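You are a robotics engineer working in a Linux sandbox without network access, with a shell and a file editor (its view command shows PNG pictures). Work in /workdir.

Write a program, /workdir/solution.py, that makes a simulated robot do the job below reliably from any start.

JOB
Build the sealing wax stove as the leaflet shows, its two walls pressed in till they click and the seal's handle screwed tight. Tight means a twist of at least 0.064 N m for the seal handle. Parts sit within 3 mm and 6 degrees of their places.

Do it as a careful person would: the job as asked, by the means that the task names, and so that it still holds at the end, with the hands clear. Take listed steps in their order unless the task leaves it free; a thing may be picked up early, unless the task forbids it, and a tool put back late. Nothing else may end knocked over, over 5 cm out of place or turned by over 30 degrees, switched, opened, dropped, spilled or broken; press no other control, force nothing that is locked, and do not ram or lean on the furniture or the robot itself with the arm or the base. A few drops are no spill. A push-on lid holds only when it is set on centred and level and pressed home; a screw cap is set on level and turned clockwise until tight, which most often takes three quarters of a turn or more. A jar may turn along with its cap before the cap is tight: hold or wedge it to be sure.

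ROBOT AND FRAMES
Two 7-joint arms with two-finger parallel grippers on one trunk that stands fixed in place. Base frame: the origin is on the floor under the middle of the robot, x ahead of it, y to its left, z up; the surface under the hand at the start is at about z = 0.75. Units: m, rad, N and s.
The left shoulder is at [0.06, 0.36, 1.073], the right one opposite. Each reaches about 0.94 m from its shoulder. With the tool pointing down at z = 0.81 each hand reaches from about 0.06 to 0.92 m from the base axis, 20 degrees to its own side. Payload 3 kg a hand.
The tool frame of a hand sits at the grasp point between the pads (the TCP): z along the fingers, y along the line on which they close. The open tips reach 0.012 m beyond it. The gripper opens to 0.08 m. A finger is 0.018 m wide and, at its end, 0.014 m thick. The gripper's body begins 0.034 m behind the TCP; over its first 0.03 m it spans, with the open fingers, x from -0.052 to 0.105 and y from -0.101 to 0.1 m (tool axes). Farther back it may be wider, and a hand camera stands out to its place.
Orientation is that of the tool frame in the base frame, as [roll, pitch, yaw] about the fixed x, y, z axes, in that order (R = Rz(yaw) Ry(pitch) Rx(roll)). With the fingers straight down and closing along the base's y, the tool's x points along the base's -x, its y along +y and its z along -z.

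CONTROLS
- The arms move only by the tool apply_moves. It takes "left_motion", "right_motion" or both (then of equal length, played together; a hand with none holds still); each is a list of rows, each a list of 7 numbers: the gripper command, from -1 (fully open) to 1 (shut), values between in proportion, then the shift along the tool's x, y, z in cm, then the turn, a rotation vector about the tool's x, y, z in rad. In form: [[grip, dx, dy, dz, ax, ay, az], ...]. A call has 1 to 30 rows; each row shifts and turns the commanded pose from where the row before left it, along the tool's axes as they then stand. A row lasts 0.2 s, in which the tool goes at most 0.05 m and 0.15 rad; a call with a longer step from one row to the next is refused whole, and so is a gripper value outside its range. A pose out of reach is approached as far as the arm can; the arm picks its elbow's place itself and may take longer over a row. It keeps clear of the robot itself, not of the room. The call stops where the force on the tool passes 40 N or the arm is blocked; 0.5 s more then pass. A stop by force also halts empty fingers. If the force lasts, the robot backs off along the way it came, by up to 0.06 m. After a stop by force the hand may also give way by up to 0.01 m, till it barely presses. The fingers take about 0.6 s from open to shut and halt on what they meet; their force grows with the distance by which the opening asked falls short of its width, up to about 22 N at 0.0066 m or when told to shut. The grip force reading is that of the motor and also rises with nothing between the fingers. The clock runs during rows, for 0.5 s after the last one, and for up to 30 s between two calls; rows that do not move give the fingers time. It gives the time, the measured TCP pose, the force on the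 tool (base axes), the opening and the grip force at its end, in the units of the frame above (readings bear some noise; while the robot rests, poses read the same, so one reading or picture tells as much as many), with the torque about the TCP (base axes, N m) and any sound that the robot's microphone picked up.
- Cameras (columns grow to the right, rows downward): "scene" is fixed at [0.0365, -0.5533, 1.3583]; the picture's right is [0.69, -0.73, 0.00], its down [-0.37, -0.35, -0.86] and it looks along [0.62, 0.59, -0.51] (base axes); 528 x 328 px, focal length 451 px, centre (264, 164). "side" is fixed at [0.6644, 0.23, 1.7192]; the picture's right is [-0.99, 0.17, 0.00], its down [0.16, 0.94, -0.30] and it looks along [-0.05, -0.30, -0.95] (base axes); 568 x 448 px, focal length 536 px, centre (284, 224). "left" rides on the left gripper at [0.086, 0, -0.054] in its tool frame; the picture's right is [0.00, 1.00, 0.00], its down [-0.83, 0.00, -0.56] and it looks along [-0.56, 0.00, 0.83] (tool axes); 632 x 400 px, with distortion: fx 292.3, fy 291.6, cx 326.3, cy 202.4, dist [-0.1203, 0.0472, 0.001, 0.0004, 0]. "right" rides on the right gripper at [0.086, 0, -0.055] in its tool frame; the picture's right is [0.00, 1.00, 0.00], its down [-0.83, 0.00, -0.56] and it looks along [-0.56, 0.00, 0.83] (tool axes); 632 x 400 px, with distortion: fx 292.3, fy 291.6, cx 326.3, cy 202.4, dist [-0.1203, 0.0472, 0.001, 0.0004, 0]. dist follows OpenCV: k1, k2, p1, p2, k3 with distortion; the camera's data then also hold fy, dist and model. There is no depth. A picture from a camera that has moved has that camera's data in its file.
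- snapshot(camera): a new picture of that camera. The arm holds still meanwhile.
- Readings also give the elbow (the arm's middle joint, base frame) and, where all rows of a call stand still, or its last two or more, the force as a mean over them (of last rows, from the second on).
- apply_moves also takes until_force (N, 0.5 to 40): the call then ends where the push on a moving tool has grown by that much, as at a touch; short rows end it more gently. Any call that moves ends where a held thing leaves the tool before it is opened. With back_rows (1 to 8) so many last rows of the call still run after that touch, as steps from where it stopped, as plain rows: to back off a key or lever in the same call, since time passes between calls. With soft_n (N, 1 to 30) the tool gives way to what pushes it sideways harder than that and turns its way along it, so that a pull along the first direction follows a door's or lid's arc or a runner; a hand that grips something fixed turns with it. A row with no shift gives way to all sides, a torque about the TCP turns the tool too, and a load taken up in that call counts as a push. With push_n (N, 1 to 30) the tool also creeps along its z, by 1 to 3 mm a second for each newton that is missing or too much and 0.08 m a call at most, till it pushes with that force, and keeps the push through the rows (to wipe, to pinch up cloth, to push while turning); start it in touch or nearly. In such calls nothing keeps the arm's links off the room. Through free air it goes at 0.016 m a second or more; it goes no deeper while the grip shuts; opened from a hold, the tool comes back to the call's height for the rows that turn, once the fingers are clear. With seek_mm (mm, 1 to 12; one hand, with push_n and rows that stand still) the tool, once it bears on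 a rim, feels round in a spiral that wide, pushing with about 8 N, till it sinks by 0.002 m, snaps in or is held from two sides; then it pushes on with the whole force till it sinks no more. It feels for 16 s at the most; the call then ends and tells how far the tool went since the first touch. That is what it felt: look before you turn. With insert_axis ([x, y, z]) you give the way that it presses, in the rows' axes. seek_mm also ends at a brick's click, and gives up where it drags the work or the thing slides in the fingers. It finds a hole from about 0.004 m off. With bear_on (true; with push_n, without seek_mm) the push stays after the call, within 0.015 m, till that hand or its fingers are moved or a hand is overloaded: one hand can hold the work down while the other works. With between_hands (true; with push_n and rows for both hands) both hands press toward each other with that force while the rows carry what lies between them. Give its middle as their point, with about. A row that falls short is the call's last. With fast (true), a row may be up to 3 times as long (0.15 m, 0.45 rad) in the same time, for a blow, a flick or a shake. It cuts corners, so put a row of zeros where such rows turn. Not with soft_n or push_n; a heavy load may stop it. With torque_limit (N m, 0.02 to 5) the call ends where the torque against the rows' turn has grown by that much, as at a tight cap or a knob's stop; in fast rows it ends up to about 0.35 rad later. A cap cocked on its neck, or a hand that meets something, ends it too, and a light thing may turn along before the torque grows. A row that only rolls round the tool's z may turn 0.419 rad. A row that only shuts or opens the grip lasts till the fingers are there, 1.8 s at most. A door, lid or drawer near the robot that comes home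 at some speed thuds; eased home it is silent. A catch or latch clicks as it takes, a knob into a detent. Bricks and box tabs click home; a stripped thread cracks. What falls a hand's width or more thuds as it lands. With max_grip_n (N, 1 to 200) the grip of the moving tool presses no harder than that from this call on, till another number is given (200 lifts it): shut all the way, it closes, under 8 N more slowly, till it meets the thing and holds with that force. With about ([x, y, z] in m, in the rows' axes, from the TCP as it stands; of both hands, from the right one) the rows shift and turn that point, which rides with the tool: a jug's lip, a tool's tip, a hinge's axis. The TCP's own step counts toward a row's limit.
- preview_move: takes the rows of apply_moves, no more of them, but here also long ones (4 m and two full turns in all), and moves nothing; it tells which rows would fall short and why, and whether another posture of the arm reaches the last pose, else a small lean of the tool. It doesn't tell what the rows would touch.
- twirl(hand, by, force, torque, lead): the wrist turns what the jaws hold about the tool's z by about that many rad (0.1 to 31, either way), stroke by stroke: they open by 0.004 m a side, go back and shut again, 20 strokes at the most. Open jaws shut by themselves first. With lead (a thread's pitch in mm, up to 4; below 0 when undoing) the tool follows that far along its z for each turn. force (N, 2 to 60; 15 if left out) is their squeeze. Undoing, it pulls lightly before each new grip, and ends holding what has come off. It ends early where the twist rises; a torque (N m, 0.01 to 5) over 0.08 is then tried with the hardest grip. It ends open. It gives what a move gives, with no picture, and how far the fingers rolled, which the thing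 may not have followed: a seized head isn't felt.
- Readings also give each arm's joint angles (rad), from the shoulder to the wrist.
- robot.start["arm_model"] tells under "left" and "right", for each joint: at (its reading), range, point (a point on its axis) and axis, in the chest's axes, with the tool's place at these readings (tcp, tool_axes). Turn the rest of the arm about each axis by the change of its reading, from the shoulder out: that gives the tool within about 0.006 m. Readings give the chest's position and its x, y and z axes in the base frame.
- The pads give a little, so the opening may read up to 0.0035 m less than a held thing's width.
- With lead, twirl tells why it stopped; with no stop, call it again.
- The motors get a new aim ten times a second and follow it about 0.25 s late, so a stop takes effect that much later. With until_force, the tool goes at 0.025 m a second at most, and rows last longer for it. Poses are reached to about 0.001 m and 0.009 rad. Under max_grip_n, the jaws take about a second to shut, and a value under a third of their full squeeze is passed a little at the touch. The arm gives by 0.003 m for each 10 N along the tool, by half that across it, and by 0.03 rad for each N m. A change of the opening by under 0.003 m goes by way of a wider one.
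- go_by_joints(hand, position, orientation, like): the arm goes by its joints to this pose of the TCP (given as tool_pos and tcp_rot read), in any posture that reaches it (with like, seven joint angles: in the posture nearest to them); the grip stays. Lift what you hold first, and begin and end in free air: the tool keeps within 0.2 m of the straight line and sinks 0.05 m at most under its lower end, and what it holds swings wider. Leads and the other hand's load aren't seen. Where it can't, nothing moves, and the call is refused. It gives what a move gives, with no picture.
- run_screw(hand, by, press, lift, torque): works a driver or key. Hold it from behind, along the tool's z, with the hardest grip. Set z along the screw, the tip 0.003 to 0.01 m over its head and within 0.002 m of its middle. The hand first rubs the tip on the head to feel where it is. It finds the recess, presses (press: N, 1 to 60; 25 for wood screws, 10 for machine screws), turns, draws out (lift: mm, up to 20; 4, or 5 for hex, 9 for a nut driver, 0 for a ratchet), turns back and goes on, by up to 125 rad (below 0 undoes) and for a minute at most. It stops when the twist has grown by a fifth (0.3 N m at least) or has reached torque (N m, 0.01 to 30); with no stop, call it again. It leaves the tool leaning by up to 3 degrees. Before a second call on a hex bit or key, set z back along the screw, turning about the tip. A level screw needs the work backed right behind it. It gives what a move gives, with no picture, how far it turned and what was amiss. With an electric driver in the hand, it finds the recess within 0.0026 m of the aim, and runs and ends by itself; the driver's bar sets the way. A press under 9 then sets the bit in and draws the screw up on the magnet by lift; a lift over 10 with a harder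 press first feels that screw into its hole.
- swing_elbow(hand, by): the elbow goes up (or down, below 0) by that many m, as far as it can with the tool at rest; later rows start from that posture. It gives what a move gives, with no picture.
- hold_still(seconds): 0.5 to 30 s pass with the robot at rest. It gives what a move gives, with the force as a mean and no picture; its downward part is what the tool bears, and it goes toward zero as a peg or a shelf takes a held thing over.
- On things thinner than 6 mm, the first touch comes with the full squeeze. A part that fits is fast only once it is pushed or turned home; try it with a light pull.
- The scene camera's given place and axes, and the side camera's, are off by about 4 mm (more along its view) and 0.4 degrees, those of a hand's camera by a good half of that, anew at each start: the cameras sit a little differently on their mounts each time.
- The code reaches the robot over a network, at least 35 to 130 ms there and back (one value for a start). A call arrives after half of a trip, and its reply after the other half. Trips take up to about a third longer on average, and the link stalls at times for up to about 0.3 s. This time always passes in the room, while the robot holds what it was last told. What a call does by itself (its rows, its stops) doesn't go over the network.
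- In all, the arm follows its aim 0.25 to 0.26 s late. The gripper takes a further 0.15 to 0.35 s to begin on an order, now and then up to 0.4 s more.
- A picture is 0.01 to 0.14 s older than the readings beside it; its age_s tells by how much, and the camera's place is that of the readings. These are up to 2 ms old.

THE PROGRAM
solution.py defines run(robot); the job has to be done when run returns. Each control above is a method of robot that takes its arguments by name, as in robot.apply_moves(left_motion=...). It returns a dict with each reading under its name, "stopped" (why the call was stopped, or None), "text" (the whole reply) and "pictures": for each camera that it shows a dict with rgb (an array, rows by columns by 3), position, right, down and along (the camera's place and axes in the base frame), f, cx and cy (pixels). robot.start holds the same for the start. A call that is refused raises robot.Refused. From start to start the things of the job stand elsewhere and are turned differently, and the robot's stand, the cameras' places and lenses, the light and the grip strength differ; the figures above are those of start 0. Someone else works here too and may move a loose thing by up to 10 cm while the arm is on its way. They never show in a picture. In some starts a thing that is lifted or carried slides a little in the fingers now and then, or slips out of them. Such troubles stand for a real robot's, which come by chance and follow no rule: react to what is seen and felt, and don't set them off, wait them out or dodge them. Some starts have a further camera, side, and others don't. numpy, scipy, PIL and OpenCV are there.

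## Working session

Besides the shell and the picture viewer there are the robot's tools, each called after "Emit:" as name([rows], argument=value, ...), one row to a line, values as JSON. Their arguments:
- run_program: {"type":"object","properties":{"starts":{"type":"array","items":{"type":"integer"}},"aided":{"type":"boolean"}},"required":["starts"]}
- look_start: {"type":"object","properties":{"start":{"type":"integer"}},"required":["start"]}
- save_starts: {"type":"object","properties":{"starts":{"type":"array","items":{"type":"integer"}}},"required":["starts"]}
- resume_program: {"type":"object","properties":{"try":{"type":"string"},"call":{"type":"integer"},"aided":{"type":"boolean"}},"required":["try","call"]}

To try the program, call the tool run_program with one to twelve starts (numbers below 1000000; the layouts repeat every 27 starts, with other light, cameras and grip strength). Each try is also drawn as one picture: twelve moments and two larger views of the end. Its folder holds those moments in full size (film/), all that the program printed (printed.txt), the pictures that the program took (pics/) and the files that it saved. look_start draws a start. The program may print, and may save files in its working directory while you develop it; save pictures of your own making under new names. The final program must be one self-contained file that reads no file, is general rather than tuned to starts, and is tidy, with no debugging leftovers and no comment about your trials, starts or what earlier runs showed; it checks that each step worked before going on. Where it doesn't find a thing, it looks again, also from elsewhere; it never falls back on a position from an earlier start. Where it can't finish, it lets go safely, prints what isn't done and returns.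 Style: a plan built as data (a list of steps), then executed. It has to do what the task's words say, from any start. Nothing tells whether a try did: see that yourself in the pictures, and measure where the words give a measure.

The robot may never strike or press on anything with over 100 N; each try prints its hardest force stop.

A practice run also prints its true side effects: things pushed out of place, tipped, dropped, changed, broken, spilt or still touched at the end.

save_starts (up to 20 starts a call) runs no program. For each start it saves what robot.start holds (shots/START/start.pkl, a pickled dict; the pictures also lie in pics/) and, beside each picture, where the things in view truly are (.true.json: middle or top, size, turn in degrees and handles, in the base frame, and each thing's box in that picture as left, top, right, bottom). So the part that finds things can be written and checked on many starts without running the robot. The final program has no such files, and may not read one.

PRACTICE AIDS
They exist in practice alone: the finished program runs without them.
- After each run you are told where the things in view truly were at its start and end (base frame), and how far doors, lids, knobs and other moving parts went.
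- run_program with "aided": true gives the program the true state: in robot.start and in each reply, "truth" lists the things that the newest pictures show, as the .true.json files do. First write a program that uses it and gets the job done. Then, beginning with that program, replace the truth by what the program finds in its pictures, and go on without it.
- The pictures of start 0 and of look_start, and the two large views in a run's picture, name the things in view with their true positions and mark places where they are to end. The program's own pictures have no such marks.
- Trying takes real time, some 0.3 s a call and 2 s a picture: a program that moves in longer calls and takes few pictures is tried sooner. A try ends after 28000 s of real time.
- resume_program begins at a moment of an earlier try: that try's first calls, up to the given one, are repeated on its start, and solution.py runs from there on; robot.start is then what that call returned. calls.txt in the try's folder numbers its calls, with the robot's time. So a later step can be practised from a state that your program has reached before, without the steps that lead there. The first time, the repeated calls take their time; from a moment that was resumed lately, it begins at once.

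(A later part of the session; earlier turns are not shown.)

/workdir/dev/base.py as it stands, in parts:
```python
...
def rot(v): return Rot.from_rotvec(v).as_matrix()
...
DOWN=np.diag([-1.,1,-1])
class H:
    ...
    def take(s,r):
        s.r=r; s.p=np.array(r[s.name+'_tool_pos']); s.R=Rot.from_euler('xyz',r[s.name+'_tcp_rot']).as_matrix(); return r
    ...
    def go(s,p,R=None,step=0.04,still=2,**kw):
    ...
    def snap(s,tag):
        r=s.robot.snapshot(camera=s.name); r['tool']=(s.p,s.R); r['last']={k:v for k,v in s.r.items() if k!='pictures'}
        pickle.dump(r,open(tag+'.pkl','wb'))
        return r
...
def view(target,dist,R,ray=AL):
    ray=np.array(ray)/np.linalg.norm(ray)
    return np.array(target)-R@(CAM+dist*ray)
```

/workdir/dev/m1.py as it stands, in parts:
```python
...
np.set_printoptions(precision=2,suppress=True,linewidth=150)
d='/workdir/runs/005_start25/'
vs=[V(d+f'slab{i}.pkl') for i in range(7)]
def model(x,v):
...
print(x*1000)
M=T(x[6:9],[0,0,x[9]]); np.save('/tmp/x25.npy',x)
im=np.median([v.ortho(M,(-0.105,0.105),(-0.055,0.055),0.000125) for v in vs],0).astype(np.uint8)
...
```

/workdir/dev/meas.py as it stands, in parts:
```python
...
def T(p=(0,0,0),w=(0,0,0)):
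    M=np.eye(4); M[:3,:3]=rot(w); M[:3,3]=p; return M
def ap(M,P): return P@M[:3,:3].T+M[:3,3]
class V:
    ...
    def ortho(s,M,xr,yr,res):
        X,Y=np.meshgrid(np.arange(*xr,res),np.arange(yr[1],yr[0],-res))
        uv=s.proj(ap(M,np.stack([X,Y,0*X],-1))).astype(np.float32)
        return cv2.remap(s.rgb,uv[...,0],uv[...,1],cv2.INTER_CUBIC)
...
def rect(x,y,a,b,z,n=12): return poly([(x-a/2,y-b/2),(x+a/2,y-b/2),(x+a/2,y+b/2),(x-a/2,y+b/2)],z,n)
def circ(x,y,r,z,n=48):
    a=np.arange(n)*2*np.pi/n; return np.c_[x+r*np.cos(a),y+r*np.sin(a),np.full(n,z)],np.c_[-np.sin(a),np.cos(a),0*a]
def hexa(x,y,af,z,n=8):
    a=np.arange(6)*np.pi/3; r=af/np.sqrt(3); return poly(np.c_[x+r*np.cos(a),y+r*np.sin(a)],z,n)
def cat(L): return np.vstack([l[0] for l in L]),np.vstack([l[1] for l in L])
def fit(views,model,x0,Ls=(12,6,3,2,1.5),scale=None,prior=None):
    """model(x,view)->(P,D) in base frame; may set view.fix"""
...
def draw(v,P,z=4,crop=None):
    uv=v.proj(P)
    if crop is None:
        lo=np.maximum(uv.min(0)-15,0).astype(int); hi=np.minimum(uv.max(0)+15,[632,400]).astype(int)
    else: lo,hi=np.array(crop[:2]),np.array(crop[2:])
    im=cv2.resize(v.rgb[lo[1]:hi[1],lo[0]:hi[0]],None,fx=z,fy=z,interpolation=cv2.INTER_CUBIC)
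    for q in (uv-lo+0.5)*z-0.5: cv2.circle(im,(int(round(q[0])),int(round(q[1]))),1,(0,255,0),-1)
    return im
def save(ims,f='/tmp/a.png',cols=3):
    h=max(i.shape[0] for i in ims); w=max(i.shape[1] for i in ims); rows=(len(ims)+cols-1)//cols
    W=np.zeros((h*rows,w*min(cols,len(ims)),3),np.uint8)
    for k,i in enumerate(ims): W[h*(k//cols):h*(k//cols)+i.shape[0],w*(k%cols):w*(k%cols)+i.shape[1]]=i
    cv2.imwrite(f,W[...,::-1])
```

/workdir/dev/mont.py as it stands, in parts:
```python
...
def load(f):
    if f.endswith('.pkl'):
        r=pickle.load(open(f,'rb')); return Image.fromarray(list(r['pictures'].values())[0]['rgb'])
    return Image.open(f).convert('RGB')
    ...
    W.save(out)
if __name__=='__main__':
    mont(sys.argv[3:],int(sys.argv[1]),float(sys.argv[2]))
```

```bash
cd /workdir/dev
cat > m2.py <<'E'
from meas import *
np.set_printoptions(precision=2,suppress=True,linewidth=150)
d='/workdir/runs/006_start25/'
vs=[V(d+f'slab{i}.pkl') for i in range(6)]
vr=[V('/workdir/runs/005_start25/'+f'slab{i}.pkl') for i in range(7)]
def model(x,v):
    v.fix=T(x[:3],x[3:6]); M=T([x[6],x[7],x[8]],[0,0,x[9]])
    P,D=rect(0,0,0.196,0.1,0,40)
    return ap(M,P),D@M[:3,:3].T
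x=fit(vs,model,[0]*6+[0.584,-0.066,0.778,np.radians(-91)],prior=np.array([.003]*3+[.005]*3+[1]*4))
print(x*1000)
def model(x,v):
    v.fix=T(x[:3],x[3:6]) if v.name=='left' else T(x[10:13],x[13:16]); M=T([x[6],x[7],x[8]],[0,0,x[9]])
    P,D=rect(0,0,0.196+x[16],0.1+x[17],0,40)
    return ap(M,P),D@M[:3,:3].T
x=fit(vs+vr,model,np.r_[x,np.load('/tmp/x25.npy')[:6],0,0],Ls=(3,2,1.5))
print(x*1000); np.save('x25.npy',x)
M=T(x[6:9],[0,0,x[9]])
a=V(d+'wellA0.pkl'); b=V(d+'wellB0.pkl'); a.fix=b.fix=T(x[:3],x[3:6])
def grid(im,xr,yr,res):
    im=im.copy()
    for k in range(int(np.ceil(xr[0]*200)),int(xr[1]*200)+1):
        u=int((k*0.005-xr[0])/res); cv2.line(im,(u,0),(u,12),(255,0,0)); cv2.putText(im,str(k*5),(u,25),0,0.4,(255,0,0))
    for k in range(int(np.ceil(yr[0]*200)),int(yr[1]*200)+1):
        u=int((yr[1]-k*0.005)/res); cv2.line(im,(0,u),(12,u),(255,0,0)); cv2.putText(im,str(k*5),(14,u),0,0.4,(255,0,0))
    return im
A=((-0.095,0.01),(-0.05,0.05),0.000125); B=((0.0,0.105),(-0.05,0.05),0.000125)
save([grid(a.ortho(M,*A),*A),grid(b.ortho(M,*B),*B)])
E
python3 m2.py
```

```text
n 820 med 0.13091775985106252
[   -0.12     1.6     -0.86    -2.85     3.96    -6.52   583.2    -65.97   779.53 -1577.54]
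n 1698 med 0.1452731262115904
[    0.26    -0.21     4.85    -0.46     1.97    -5.84   583.3    -65.96   777.06 -1579.42     0.34     1.78     8.73     4.42     5.57    -9.24
    -3.93    -2.15]
```

View /tmp/a.png

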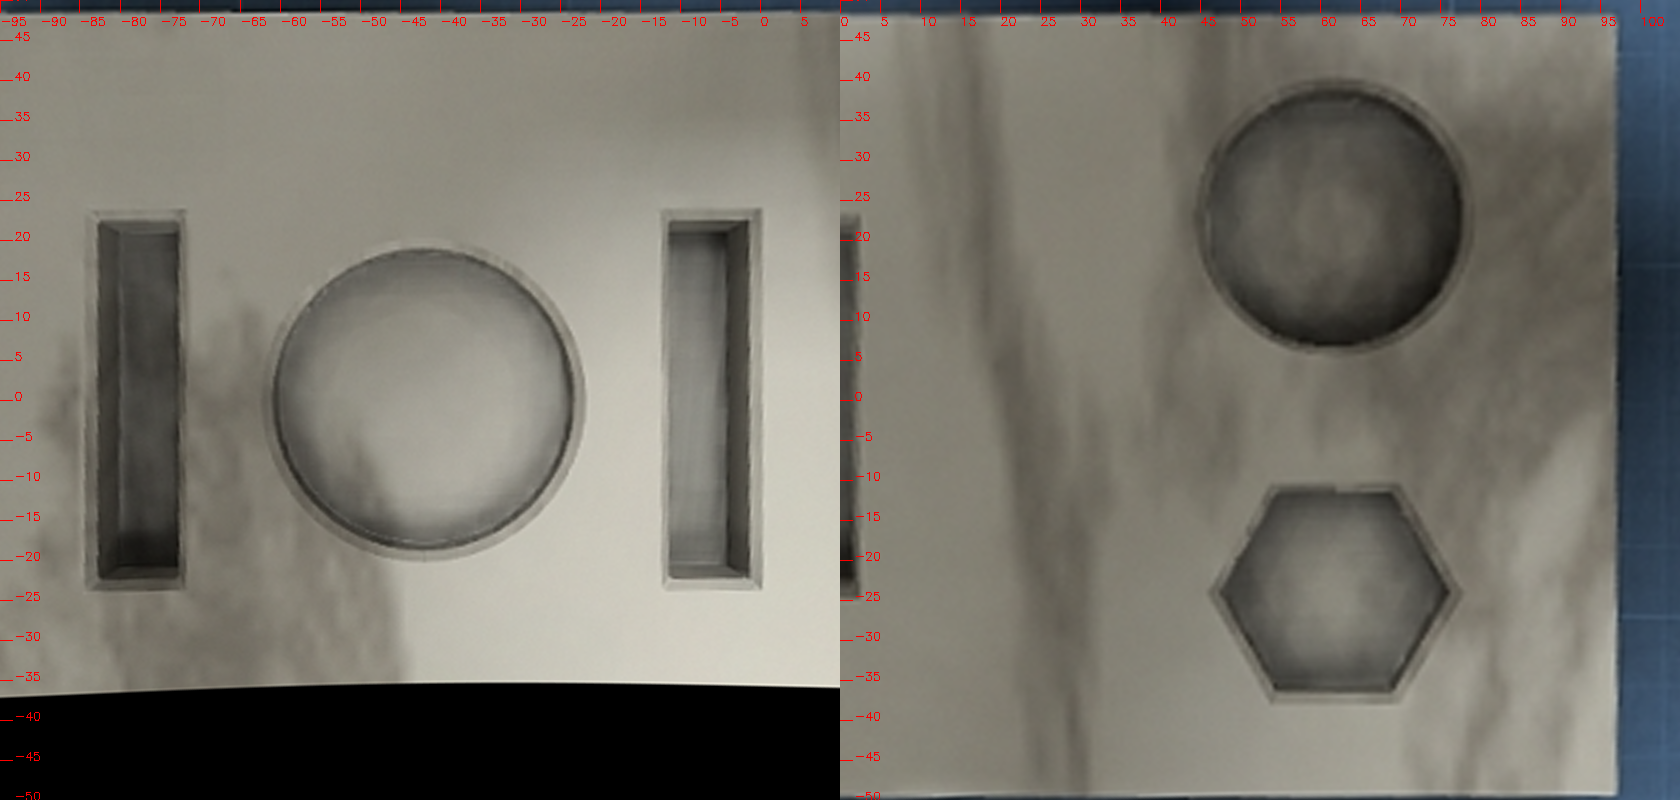

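```bash
cd /workdir/dev; cat > m3.py <<'E'
from meas import *
np.set_printoptions(precision=2,suppress=True,linewidth=170)
d='/workdir/runs/006_start25/'; e='/workdir/runs/005_start25/'
vl=[V(d+f'slab{i}.pkl') for i in range(6)]
vr=[V(e+f'slab{i}.pkl') for i in range(7)]
for v in vl+vr:
    p,R=v.r['tool']; Tl=np.eye(4); Tl[:3,:3]=R; Tl[:3,3]=p
    m=np.linalg.inv(Tl)@v.G; print(v.name,m[:3,3]*1000,Rot.from_matrix(m[:3,:3]).as_euler('xyz')*1000,v.p['f'],v.p['cx'],v.p['cy'],v.p['age_s'],v.rgb.shape)
for vs in (vl,vr):
  for mode in ('free','zfix','zfix+f','zfix+f+k'):
    def model(x,v):
        v.fix=T(x[:3],x[3:6]); M=T([x[6],x[7],x[8]],[0,0,x[9]]); v.intr=np.r_[x[10:12],0]
        P,D=rect(0,0,0.196,0.1,0,40)
        return ap(M,P),D@M[:3,:3].T
    pr=np.array([.01]*3+[.02]*3+[1,1,1 if mode=='free' else 1e-6,1,1 if 'f' in mode[4:] else 1e-7,1 if 'k' in mode else 1e-7])
    x=fit(vs,model,[0]*6+[0.584,-0.066,0.7783,np.radians(-91),0,0],prior=pr)
    print(mode,x*1000)
    if mode in('zfix',):
      for v in vs:
        def m1(y,v):
            model(x,v); M=T([x[6]+y[0],x[7]+y[1],x[8]+y[2]],[0,0,x[9]+y[3]]); P,D=rect(0,0,0.196,0.1,0,40); return ap(M,P),D@M[:3,:3].T
        print('     ',fit([v],m1,[0]*4,Ls=(2,1.5))*1000,end=' ')
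E
python3 m3.py
```

```text
left [ 86.    0.7 -55.1] [-595.33   -0.47 1571.08] 292.3 326.3 202.4 0.032 (400, 632, 3)
left [ 86.37   0.44 -55.49] [-596.29   -0.38 1571.12] 292.3 326.3 202.4 0.053 (400, 632, 3)
left [ 85.63   0.69 -55.37] [-594.94    0.47 1571.71] 292.3 326.3 202.4 0.055 (400, 632, 3)
left [ 86.46  -0.21 -55.06] [-597.54   -1.77 1571.19] 292.3 326.3 202.4 0.022 (400, 632, 3)
left [ 86.19  -0.39 -55.37] [-597.27   -1.68 1570.35] 292.3 326.3 202.4 0.034 (400, 632, 3)
left [ 85.53   0.76 -55.45] [-596.     -1.09 1571.37] 292.3 326.3 202.4 0.024 (400, 632, 3)
right [ 85.22  -0.08 -54.18] [-596.11   -0.52 1569.88] 292.3 326.3 202.4 0.047 (400, 632, 3)
right [ 85.19   0.19 -54.46] [-595.15   -0.93 1570.96] 292.3 326.3 202.4 0.047 (400, 632, 3)
right [ 85.09  -0.03 -53.83] [-596.82    0.9  1570.92] 292.3 326.3 202.4 0.026 (400, 632, 3)
right [ 85.73  -0.27 -54.28] [-595.9     2.13 1571.03] 292.3 326.3 202.4 0.047 (400, 632, 3)
right [ 85.58   0.42 -54.37] [-596.84   -1.08 1571.63] 292.3 326.3 202.4 0.044 (400, 632, 3)
right [ 86.     0.59 -54.22] [-597.13   -0.42 1569.82] 292.3 326.3 202.4 0.045 (400, 632, 3)
right [ 85.53   0.17 -54.03] [-594.86   -0.93 1570.4 ] 292.3 326.3 202.4 0.036 (400, 632, 3)
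n 822 med 0.12853094310730157
free [   -0.14     1.6     -0.86    -2.87     4.13    -6.69   583.2    -65.97   779.53 -1577.31     0.      -0.  ]
n 820 med 0.16496437795280672
zfix [   -0.06     1.27     0.37    -1.38     4.16    -7.62   583.21   -65.98   778.3  -1576.71     0.      -0.  ]
n 160 med 0.10939494962457143
      [ 0.11  0.06 -0.19  0.34] n 160 med 0.09709247879463342
      [-0.14 -0.01  0.24  0.59] n 109 med 0.05212807472181659
      [ 0.05  0.11 -0.12 -0.1 ] n 112 med 0.07596389829937711
      [-0.11 -0.17 -0.12  0.95] n 108 med 0.07291759097322212
      [ 0.07 -0.08 -0.07  0.79] n 160 med 0.10928446196001929
      [ 0.76  0.   -0.01  1.06] n 822 med 0.13291187794099896
zfix+f [    0.05     1.02    -2.1     -3.22     3.69    -8.15   583.24   -66.01   778.3  -1576.28    14.51     0.  ]
n 821 med 0.126292678693865
zfix+f+k [   -0.02     1.2     -3.28    -2.23     4.      -7.98   583.21   -66.     778.3  -1576.18    19.46     4.55]
n 902 med 0.11499782366187472
free [    0.23     2.9      5.19     4.34     6.07    -8.53   584.01   -66.29   777.64 -1580.05     0.      -0.  ]
n 904 med 0.132383023526664
zfix [    0.19     3.43     4.65     4.94     6.23    -8.31   584.11   -66.25   778.3  -1580.37     0.      -0.  ]
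n 160 med 0.07470621351144406
      [-0.05 -0.1   0.11  0.49] n 159 med 0.07788635428168778
      [ 0.27  0.06 -0.03 -0.16] n 101 med 0.03772069517571221
      [-0.03  0.35 -0.17  0.57] n 97 med 0.048694396220539504
      [ 0.04  0.08 -0.04  0.22] n 132 med 0.05176510671845743
      [-0.11 -0.05  0.1  -0.33] n 81 med 0.05431066006714921
      [ 0.05 -0.03  0.   -0.4 ] n 160 med 0.06588243856960978
      [-0.07  0.02 -0.09  1.35] n 904 med 0.13265158818243827
zfix+f [    0.19     3.42     4.61     4.88     6.24    -8.31   584.11   -66.25   778.3  -1580.37     0.25    -0.  ]
n 904 med 0.12631327029213996
zfix+f+k [   -0.       3.26     4.93     3.8      7.68    -9.07   584.15   -66.21   778.3  -1578.99    -0.41    -3.24]
```

```bash
cd /workdir; cat dev/base.py > solution.py; cat >> solution.py <<'E'
def run(robot):
    R=H(robot,'right'); L=H(robot,'left')
    R.go([0.45,-0.4,1.0],DOWN)
    mid=[-0.3,0,0.95]
    p=view([0.584,-0.066,0.778],0.16,DOWN,mid)
    L.go([p[0],p[1],0.95],DOWN)
    k=0
    for d,w in (([0,0,0.04],[0,0,0]),([0.03,0,0],[0,0,0]),([-0.04,0,0],[0,0,0]),([0,0.04,0],[0,0,0]),([0,-0.04,0],[0,0,0]),([0,0,-0.03],[0,0,0]),([0,0,0],[0,0,0.3]),([0,0,0],[0,0,-0.3]),([0,0,0],[0,0.2,0]),([0,0,0],[0,-0.2,0])):
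        L.go(p+d,rot(w)@DOWN,still=0); L.go(p,DOWN); L.snap('rep%02d'%k); k+=1
        L.take(robot.hold_still(seconds=1.0)); L.snap('rep%02d'%k); k+=1
E
```

```text
(no output)
```

Emit:
run_program(starts=[25], aided=true)

```text
start 25: the program ran to its end; ended at 50 s after 52 calls; force stops 0; side effects: none; picture: runs/007_start25/film.png
truly, at the start (base frame, m): stone slab middle [0.584, -0.066, 0.769], turned -91.0 degrees; tea light middle [0.489, -0.125, 0.767], turned -175.0 degrees; hob plate middle [0.501, 0.139, 0.769], turned -91.0 degrees; melting pan middle [0.614, -0.421, 0.76], turned -127.0 degrees; wax bead pot middle [0.556, -0.202, 0.773], turned 62.0 degrees; six-sided seal head middle [0.481, 0.038, 0.77], turned 116.0 degrees; side wall middle [0.612, 0.168, 0.788], turned -91.0 degrees; side wall middle [0.611, 0.108, 0.788], turned -91.0 degrees; seal handle middle [0.427, -0.318, 0.781], turned -164.0 degrees; blue project board middle [0.554, -0.066, 0.759], turned -91.0 degrees; index card middle [0.74, 0.19, 0.751], turned -87.0 degrees; wax stove leaflet middle [0.785, -0.09, 0.883], turned -90.0 degrees; index card middle [0.86, 0.19, 0.751], turned -90.0 degrees
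truly, at the end (base frame, m): stone slab middle [0.584, -0.066, 0.769], turned -91.0 degrees; tea light middle [0.489, -0.125, 0.767], turned -175.0 degrees; hob plate middle [0.501, 0.139, 0.769], turned -91.0 degrees; melting pan middle [0.614, -0.421, 0.76], turned -127.0 degrees; wax bead pot middle [0.556, -0.202, 0.773], turned 62.0 degrees; six-sided seal head middle [0.481, 0.038, 0.77], turned 116.0 degrees; side wall middle [0.612, 0.168, 0.788], turned -91.0 degrees; side wall middle [0.611, 0.108, 0.788], turned -91.0 degrees; seal handle middle [0.427, -0.318, 0.781], turned -164.0 degrees; blue project board middle [0.554, -0.066, 0.759], turned -91.0 degrees; wax stove leaflet middle [0.785, -0.09, 0.883], turned -90.0 degrees; index card middle [0.74, 0.19, 0.751], turned -87.0 degrees; index card middle [0.86, 0.19, 0.751], turned -90.0 degrees
truly, parts that move: print key slides from 0 (shut) to 2 (open) mm: -0 at the start, -0 to -0 on the way, -0 at the end
  0.  -1.6] [-1.  0. -1.] None 6.7 [0.1, -0.5, -0.1] [ 0.53  0.71  0.14  1.55 -0.12  0.89  0.72]
l [ 0.6518 -0.066   0.8766] err [-0.1 -0.3 -0.1] [ 0.  3. -0.] None 9.8 [-0.6, -0.9, 1.1] [ 0.52  0.79  0.14  1.41 -0.12  0.96  0.68]
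l [ 0.6218 -0.066   0.8766] err [0.5 0.6 0.7] [-1.  0. -1.] None 11.1 [0.5, 0.0, -0.3] [ 0.53  0.7   0.14  1.55 -0.12  0.9   0.71]
l [ 0.5818 -0.066   0.8766] err [-0.3 -1.2 -1.3] [-1. -2. -1.] None 14.2 [-0.4, -1.0, 0.1] [ 0.56  0.62  0.15  1.71 -0.12  0.82  0.76]
l [ 0.6218 -0.066   0.8766] err [-0.2  0.9 -0.3] [-1.  0. -1.] None 15.6 [0.7, -0.5, -0.2] [ 0.53  0.7   0.14  1.55 -0.12  0.89  0.71]
l [ 0.6218 -0.026   0.8766] err [-1.  -1.2  0.7] [-2. -0.  7.] None 18.5 [-0.6, 0.0, 0.6] [ 0.48  0.63  0.14  1.67 -0.11  0.84  0.67]
l [ 0.6218 -0.066   0.8766] err [ 1.   0.6 -0.3] [6. 0. 1.] None 19.8 [-0.3, -0.7, -0.9] [ 0.54  0.71  0.14  1.54 -0.12  0.9   0.71]
l [ 0.6218 -0.106   0.8766] err [-0.7  1.2 -0.5] [7. 2. 2.] None 22.9 [-0.7, 0.0, -0.1] [ 0.59  0.79  0.14  1.41 -0.12  0.96  0.76]
l [ 0.6218 -0.066   0.8766] err [ 0.7 -0.8  1. ] [-4. -3. -1.] None 24.2 [-0.5, 0.5, -0.1] [ 0.54  0.7   0.14  1.55 -0.12  0.89  0.71]
l [ 0.6218 -0.066   0.8466] err [-0.1 -0.6  0.1] [-2.  0. -2.] None 27.0 [-0.7, 0.3, 0.3] [ 0.54  0.76  0.13  1.55 -0.12  0.84  0.72]
l [ 0.6218 -0.066   0.8766] err [-0.1  0.6 -0.4] [1. 2. 1.] None 28.3 [0.4, 0.4, -1.2] [ 0.54  0.7   0.14  1.55 -0.11  0.89  0.71]
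l [ 0.6218 -0.066   0.8766] err [-0.7  0.5  0. ] [ 2. -6. -1.] None 31.6 [0.5, -0.2, 0.1] [ 0.58  0.7   0.08  1.56 -0.07  0.88  0.99]
l [ 0.6218 -0.066   0.8766] err [0.6 0.  0.2] [-2.  2.  1.] None 33.3 [-0.5, 0.9, -0.4] [ 0.54  0.71  0.14  1.55 -0.11  0.9   0.71]
l [ 0.6218 -0.066   0.8766] err [-0.3  0.3 -0.4] [ 0.  2. -2.] None 36.6 [0.2, -0.5, -0.3] [ 0.49  0.71  0.19  1.55 -0.16  0.9   0.44]
l [ 0.6218 -0.066   0.8766] err [ 0.6 -0.5 -0.4] [-2.  2. -6.] None 38.2 [0.9, 0.2, -0.4] [ 0.54  0.71  0.14  1.54 -0.11  0.9   0.7 ]
l [ 0.6218 -0.066   0.8766] err [-1.2 -0.1  0.4] [-2. -7.  2.] None 41.5 [0.5, 0.0, -0.1] [ 0.49  0.8   0.18  1.36 -0.02  1.14  0.64]
l [ 0.6218 -0.066   0.8766] err [ 0.5  0.  -0.4] [-0.  3.  2.] None 43.0 [-0.3, 0.3, -0.9] [ 0.54  0.71  0.13  1.55 -0.11  0.9   0.71]
l [ 0.6218 -0.066   0.8766] err [ 0.8  0.3 -0.3] [4. 3. 4.] None 46.0 [0.7, -0.3, 0.1] [ 0.63  0.64  0.04  1.7  -0.25  0.66  0.85]
l [ 0.6218 -0.066   0.8766] err [-0.9 -0.3  0.5] [-1.  2. -7.] None 47.5 [-0.5, 0.6, 0.1] [ 0.54  0.7   0.13  1.55 -0.11  0.89  0.7 ]
```

```bash
cd /workdir/dev; cat > m4.py <<'E'
from meas import *
import io,contextlib
np.set_printoptions(precision=2,suppress=True,linewidth=170)
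vs=[V('/workdir/runs/007_start25/rep%02d.pkl'%i) for i in range(20)]
for v in vs:
    v.fix=T(np.array([-0.06,1.27,0.37])/1e3,np.array([-1.38,4.16,-7.62])/1e3)
    def m1(y,v):
        M=T([0.5832+y[0],-0.066+y[1],0.7783+y[2]],[0,0,-1.5767+y[3]]); P,D=rect(0,0,0.196,0.1,0,60); return ap(M,P),D@M[:3,:3].T
    with contextlib.redirect_stdout(io.StringIO()): y=fit([v],m1,[0]*4,Ls=(4,2,1.5))*1000
    p,R=v.r['tool']; Tl=np.eye(4); Tl[:3,:3]=R; Tl[:3,3]=p
    m=np.linalg.inv(Tl)@v.G
    print(y,'cam',(v.G[:3,3]-vs[0].G[:3,3])*1000,Rot.from_matrix(v.G[:3,:3]@vs[0].G[:3,:3].T).as_rotvec()*1000,'mount',m[:3,3]*1000,Rot.from_matrix(m[:3,:3]).as_euler('xyz')*1000)
E
python3 m4.py
```

```text
[ 0.24 -0.03 -0.03  0.49] cam [0. 0. 0.] [0. 0. 0.] mount [ 85.9    0.52 -55.1 ] [-595.91   -0.1  1570.75]
[ 0.25  0.05 -0.04  0.51] cam [0.  0.1 0. ] [0.01 0.   0.12] mount [ 85.9    0.62 -55.1 ] [-595.91   -0.09 1570.63]
[ 0.07  0.13 -0.07  0.75] cam [0.5 0.6 2.5] [0.08 0.39 0.62] mount [ 85.9    0.52 -55.3 ] [-595.52   -0.03 1570.13]
[ 0.06  0.12 -0.08  0.72] cam [0.5 0.6 2.4] [0.24 0.53 0.61] mount [ 86.     0.52 -55.2 ] [-595.38    0.14 1570.14]
[ 0.09  0.18 -0.09  0.81] cam [-0.2  0.8  1.6] [0.35 0.5  0.42] mount [ 85.9    0.42 -55.4 ] [-595.41    0.25 1570.32]
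[ 0.09  0.19 -0.03  0.73] cam [-0.2  0.8  1.7] [0.24 0.44 0.56] mount [ 85.9    0.42 -55.4 ] [-595.46    0.14 1570.19]
[ 0.03  0.18  0.06 -0.71] cam [1.1 0.7 1.6] [4.33 0.8  0.47] mount [ 85.8    1.06 -55.39] [-595.11   -1.96 1571.47]
[ 0.04  0.25  0.11 -0.79] cam [1.1 0.8 1.6] [4.13 0.94 0.57] mount [ 85.8    0.95 -55.6 ] [-594.97   -0.16 1571.36]
[ 0.16 -0.03  0.08 -0.39] cam [ 0.6 -0.5  2.4] [-3.27 -3.16 -0.06] mount [ 85.84   0.65 -55.16] [-596.07   -0.37 1570.8 ]
[ 0.19 -0.15  0.05 -0.38] cam [ 0.7 -0.5  2.3] [-3.24 -3.08  0.15] mount [ 85.94   0.45 -55.16] [-595.99   -0.34 1570.59]
[ 0.22 -0.01  0.06  0.45] cam [0.1 0.6 1.5] [-0.92  1.53 -0.12] mount [ 85.81   0.68 -55.23] [-596.38   -2.21 1572.05]
[ 0.21 -0.04  0.07  0.56] cam [0.1 0.6 1.4] [-0.88  1.53 -0.04] mount [ 85.81   0.68 -55.33] [-596.38   -2.17 1571.97]
[ 0.2  -0.02  0.05  0.25] cam [ 0.7 -0.1  2.2] [-2.02  1.75  1.4 ] mount [ 85.91   0.46 -55.33] [-596.16   -1.12 1570.54]
[ 0.29 -0.03  0.01  0.27] cam [ 0.8 -0.1  2.2] [-2.08  1.61  1.61] mount [ 85.81   0.55 -55.33] [-596.3    -1.18 1571.33]
[-0.08  0.03 -0.07  0.6 ] cam [ 0.5 -0.2  1.4] [-1.8   2.38 -4.16] mount [ 86.11   0.33 -55.13] [-595.53   -0.91 1569.91]
[-0.16  0.02 -0.09  0.54] cam [ 0.4 -0.2  1.4] [-1.8   2.33 -4.49] mount [ 86.21   0.43 -55.13] [-595.58   -0.91 1570.24]
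[0.18 0.04 0.1  0.78] cam [ 0.5 -0.2  2. ] [0.4  3.47 2.75] mount [ 86.07   0.51 -55.64] [-595.44    0.11 1570.18]
[0.11 0.1  0.1  0.72] cam [ 0.5 -0.1  2. ] [0.37 3.61 2.84] mount [ 86.07   0.61 -55.54] [-595.3     0.08 1570.09]
[0.2  0.   0.04 0.47] cam [-0.8  0.   2.4] [-0.43  1.25 -6.15] mount [ 85.91   0.3  -55.23] [-596.66   -0.53 1570.9 ]
[0.13 0.03 0.1  0.67] cam [-0.9  0.   2.5] [-0.49  0.88 -6.27] mount [ 85.9   0.4 -55.5] [-595.02   -0.59 1571.02]
```

```bash
cd /workdir/dev
cat > m5.py <<'E'
from meas import *
np.set_printoptions(precision=2,suppress=True,linewidth=170)
FIX={'left':T(np.array([-0.06,1.27,0.37])/1e3,np.array([-1.38,4.16,-7.62])/1e3),'right':T(np.array([.19,3.43,4.65])/1e3,np.array([4.94,6.23,-8.31])/1e3)}
def load(run,names):
    vs=[V(f'/workdir/runs/{run}/{n}.pkl') for n in names]
    for v in vs: v.fix=FIX[v.name]
    return vs
def grid(im,xr,yr,res,st=5):
    im=im.copy()
    for k in range(int(np.ceil(xr[0]*1000/st)),int(xr[1]*1000/st)+1):
        u=int((k*st/1000-xr[0])/res); cv2.line(im,(u,0),(u,12),(0,255,0)); cv2.putText(im,str(k*st),(u,25),0,0.4,(0,255,0)); im[::8,min(u,im.shape[1]-1)]=(0,255,0)
    for k in range(int(np.ceil(yr[0]*1000/st)),int(yr[1]*1000/st)+1):
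        u=int((yr[1]-k*st/1000)/res); cv2.line(im,(0,u),(12,u),(0,255,0)); cv2.putText(im,str(k*st),(14,u),0,0.4,(0,255,0)); im[min(u,im.shape[0]-1),::8]=(0,255,0)
    return im
if __name__=='__main__':
    vs=load('006_start25',['wellA0','wellB0']+[f'slab{i}' for i in range(6)])
    def model(x,v):
        M=T([x[0],x[1],0.7783],[0,0,x[2]]); z=-0.0012
        P,D=cat([rect(0,0,0.196,0.1,0,40),rect(x[3],0,x[5],x[6],z),rect(x[4],0,x[5],x[6],z),circ(x[7],0,x[8],z),circ(x[9],x[10],x[11],z),hexa(x[12],x[13],x[14],z)])
        return ap(M,P),D@M[:3,:3].T
    for vv in (vs,load('005_start25',[f'slab{i}' for i in range(7)])):
        x=fit(vv,model,[0.5835,-0.066,-1.577,-0.079,-0.005,0.0105,0.0465,-0.042,0.0195,0.062,0.024,0.0165,0.062,-0.024,0.026],Ls=(3,2,1.5,1.5)); print(x*1000)
    # hob
    vs=load('006_start25',[f'hob{i}' for i in range(4)])
    def model(x,v):
        M=T(x[:3],[0,0,x[3]]); z=0
        P,D=cat([rect(0,0,0.096,0.05,0,30),rect(x[4],0,x[5],x[6],z),rect(-x[4],0,x[5],x[6],z),circ(0,0,x[7],z)])
        return ap(M,P),D@M[:3,:3].T
    x=fit(vs,model,[0.501,0.139,0.771,-1.577,0.037,0.008,0.022,0.0165],Ls=(8,5,3,2,1.5)); print('hob',x*1000)
    ims=[draw(v,model(x,v)[0],2) for v in vs[1:3]]
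    vs=load('006_start25',[f'wall{i}' for i in range(4)])
    ims+=[cv2.resize((255*(v.rgb[:260,140:500]/255.)**0.6).astype(np.uint8),None,fx=1.7,fy=1.7,interpolation=cv2.INTER_CUBIC) for v in vs]
    save(ims)
E
python3 m5.py
```

```text
n 2812 med 0.270813142636248
[  583.21   -65.94 -1576.35   -79.04    -4.9     10.92    46.76   -41.88    19.81    61.73    24.12    17.07    62.21   -23.98    26.16]
n 2391 med 0.21072060775796936
[  584.1    -66.25 -1580.06   -78.97    -5.01    10.91    46.94   -41.83    20.03    61.91    24.14    16.74    62.05   -23.89    26.05]
n 1004 med 0.3858748622433185
hob [  500.5    139.86   771.27 -1576.13    36.88     8.67    21.47    17.42]
```

View /tmp/a.png

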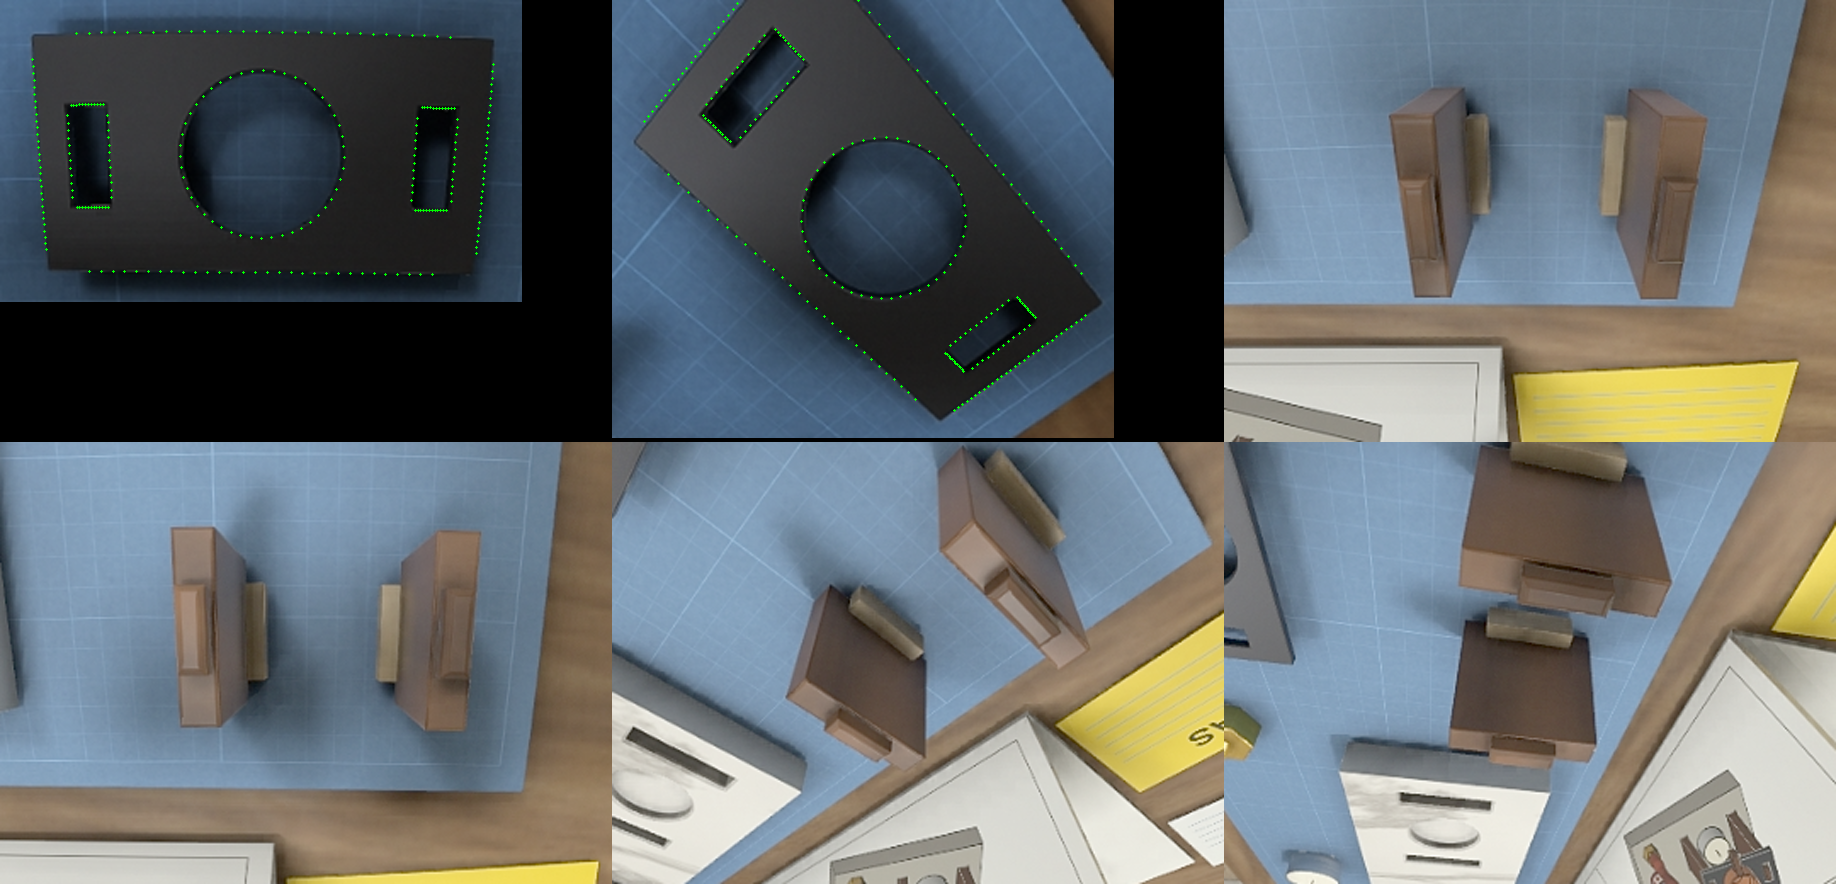

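```bash
cd /workdir/dev; cat > m6.py <<'E'
from m5 import *
def side(v,c,xr,yr,res=0.000125,gam=0.6,normal=None):
    d=v.M[:3,3]-np.array(c); d[2]=0; d/=np.linalg.norm(d)
    if normal is not None: d=np.array(normal,float)
    M=np.eye(4); M[:3,:3]=np.c_[np.cross([0,0,1],d),[0,0,1],d]; M[:3,3]=c
    im=v.ortho(M,xr,yr,res); im=(255*(im/255.)**gam).astype(np.uint8)
    return grid(im,xr,yr,res)
def circle_c(vs,c,r,z,Ls=(10,6,3,2,1.5)):
    def model(x,v): return circ(x[0],x[1],x[3],x[2],90)
    x=fit(vs,model,[c[0],c[1],z,r],Ls=Ls); print(x*1000); return x
L=lambda n,k: load('005_start25',[f'{n}{i}' for i in k])
ims=[]
print('light'); x=circle_c(L('light',range(5)),(0.489,-0.125),0.019,0.775)
print('pot'); xp=circle_c(L('pot',range(5)),(0.556,-0.202),0.0155,0.7875)
print('pan'); xn=circle_c(L('pan',range(6)),(0.624,-0.413),0.0205,0.771,(14,8,5,3,2,1.5))
ims.append(side(L('pot',[4])[0],[xp[0],xp[1],0.7585],(-0.03,0.03),(-0.015,0.065)))
ims.append(side(L('pan',[5])[0],[xn[0],xn[1],0.75],(-0.05,0.03),(-0.015,0.065)))
ims.append(side(L('handle',[3])[0],[0.427,-0.318,0.75],(-0.03,0.03),(-0.01,0.07)))
ims.append(side(L('hob',[3])[0],[0.481,0.038,0.7585],(-0.03,0.03),(-0.015,0.065)))
ims.append(side(load('006_start25',['wall3'])[0],[0.6115,0.173,0.7585],(-0.03,0.03),(-0.015,0.065),normal=[0,1,0]))
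ims.append(side(L('hob',[3])[0],[0.501,0.139,0.7585],(-0.06,0.02),(-0.015,0.065),normal=[-1,0,0]))
save(ims)
E
python3 m6.py
```

```text
light
n 450 med 0.26705535574971623
[ 489.87 -125.34  774.69   19.21]
pot
n 450 med 0.37440724583622614
[ 556.94 -202.    787.47   16.12]
pan
n 390 med 0.941997435770981
[ 623.91 -423.66  770.95   16.13]
```

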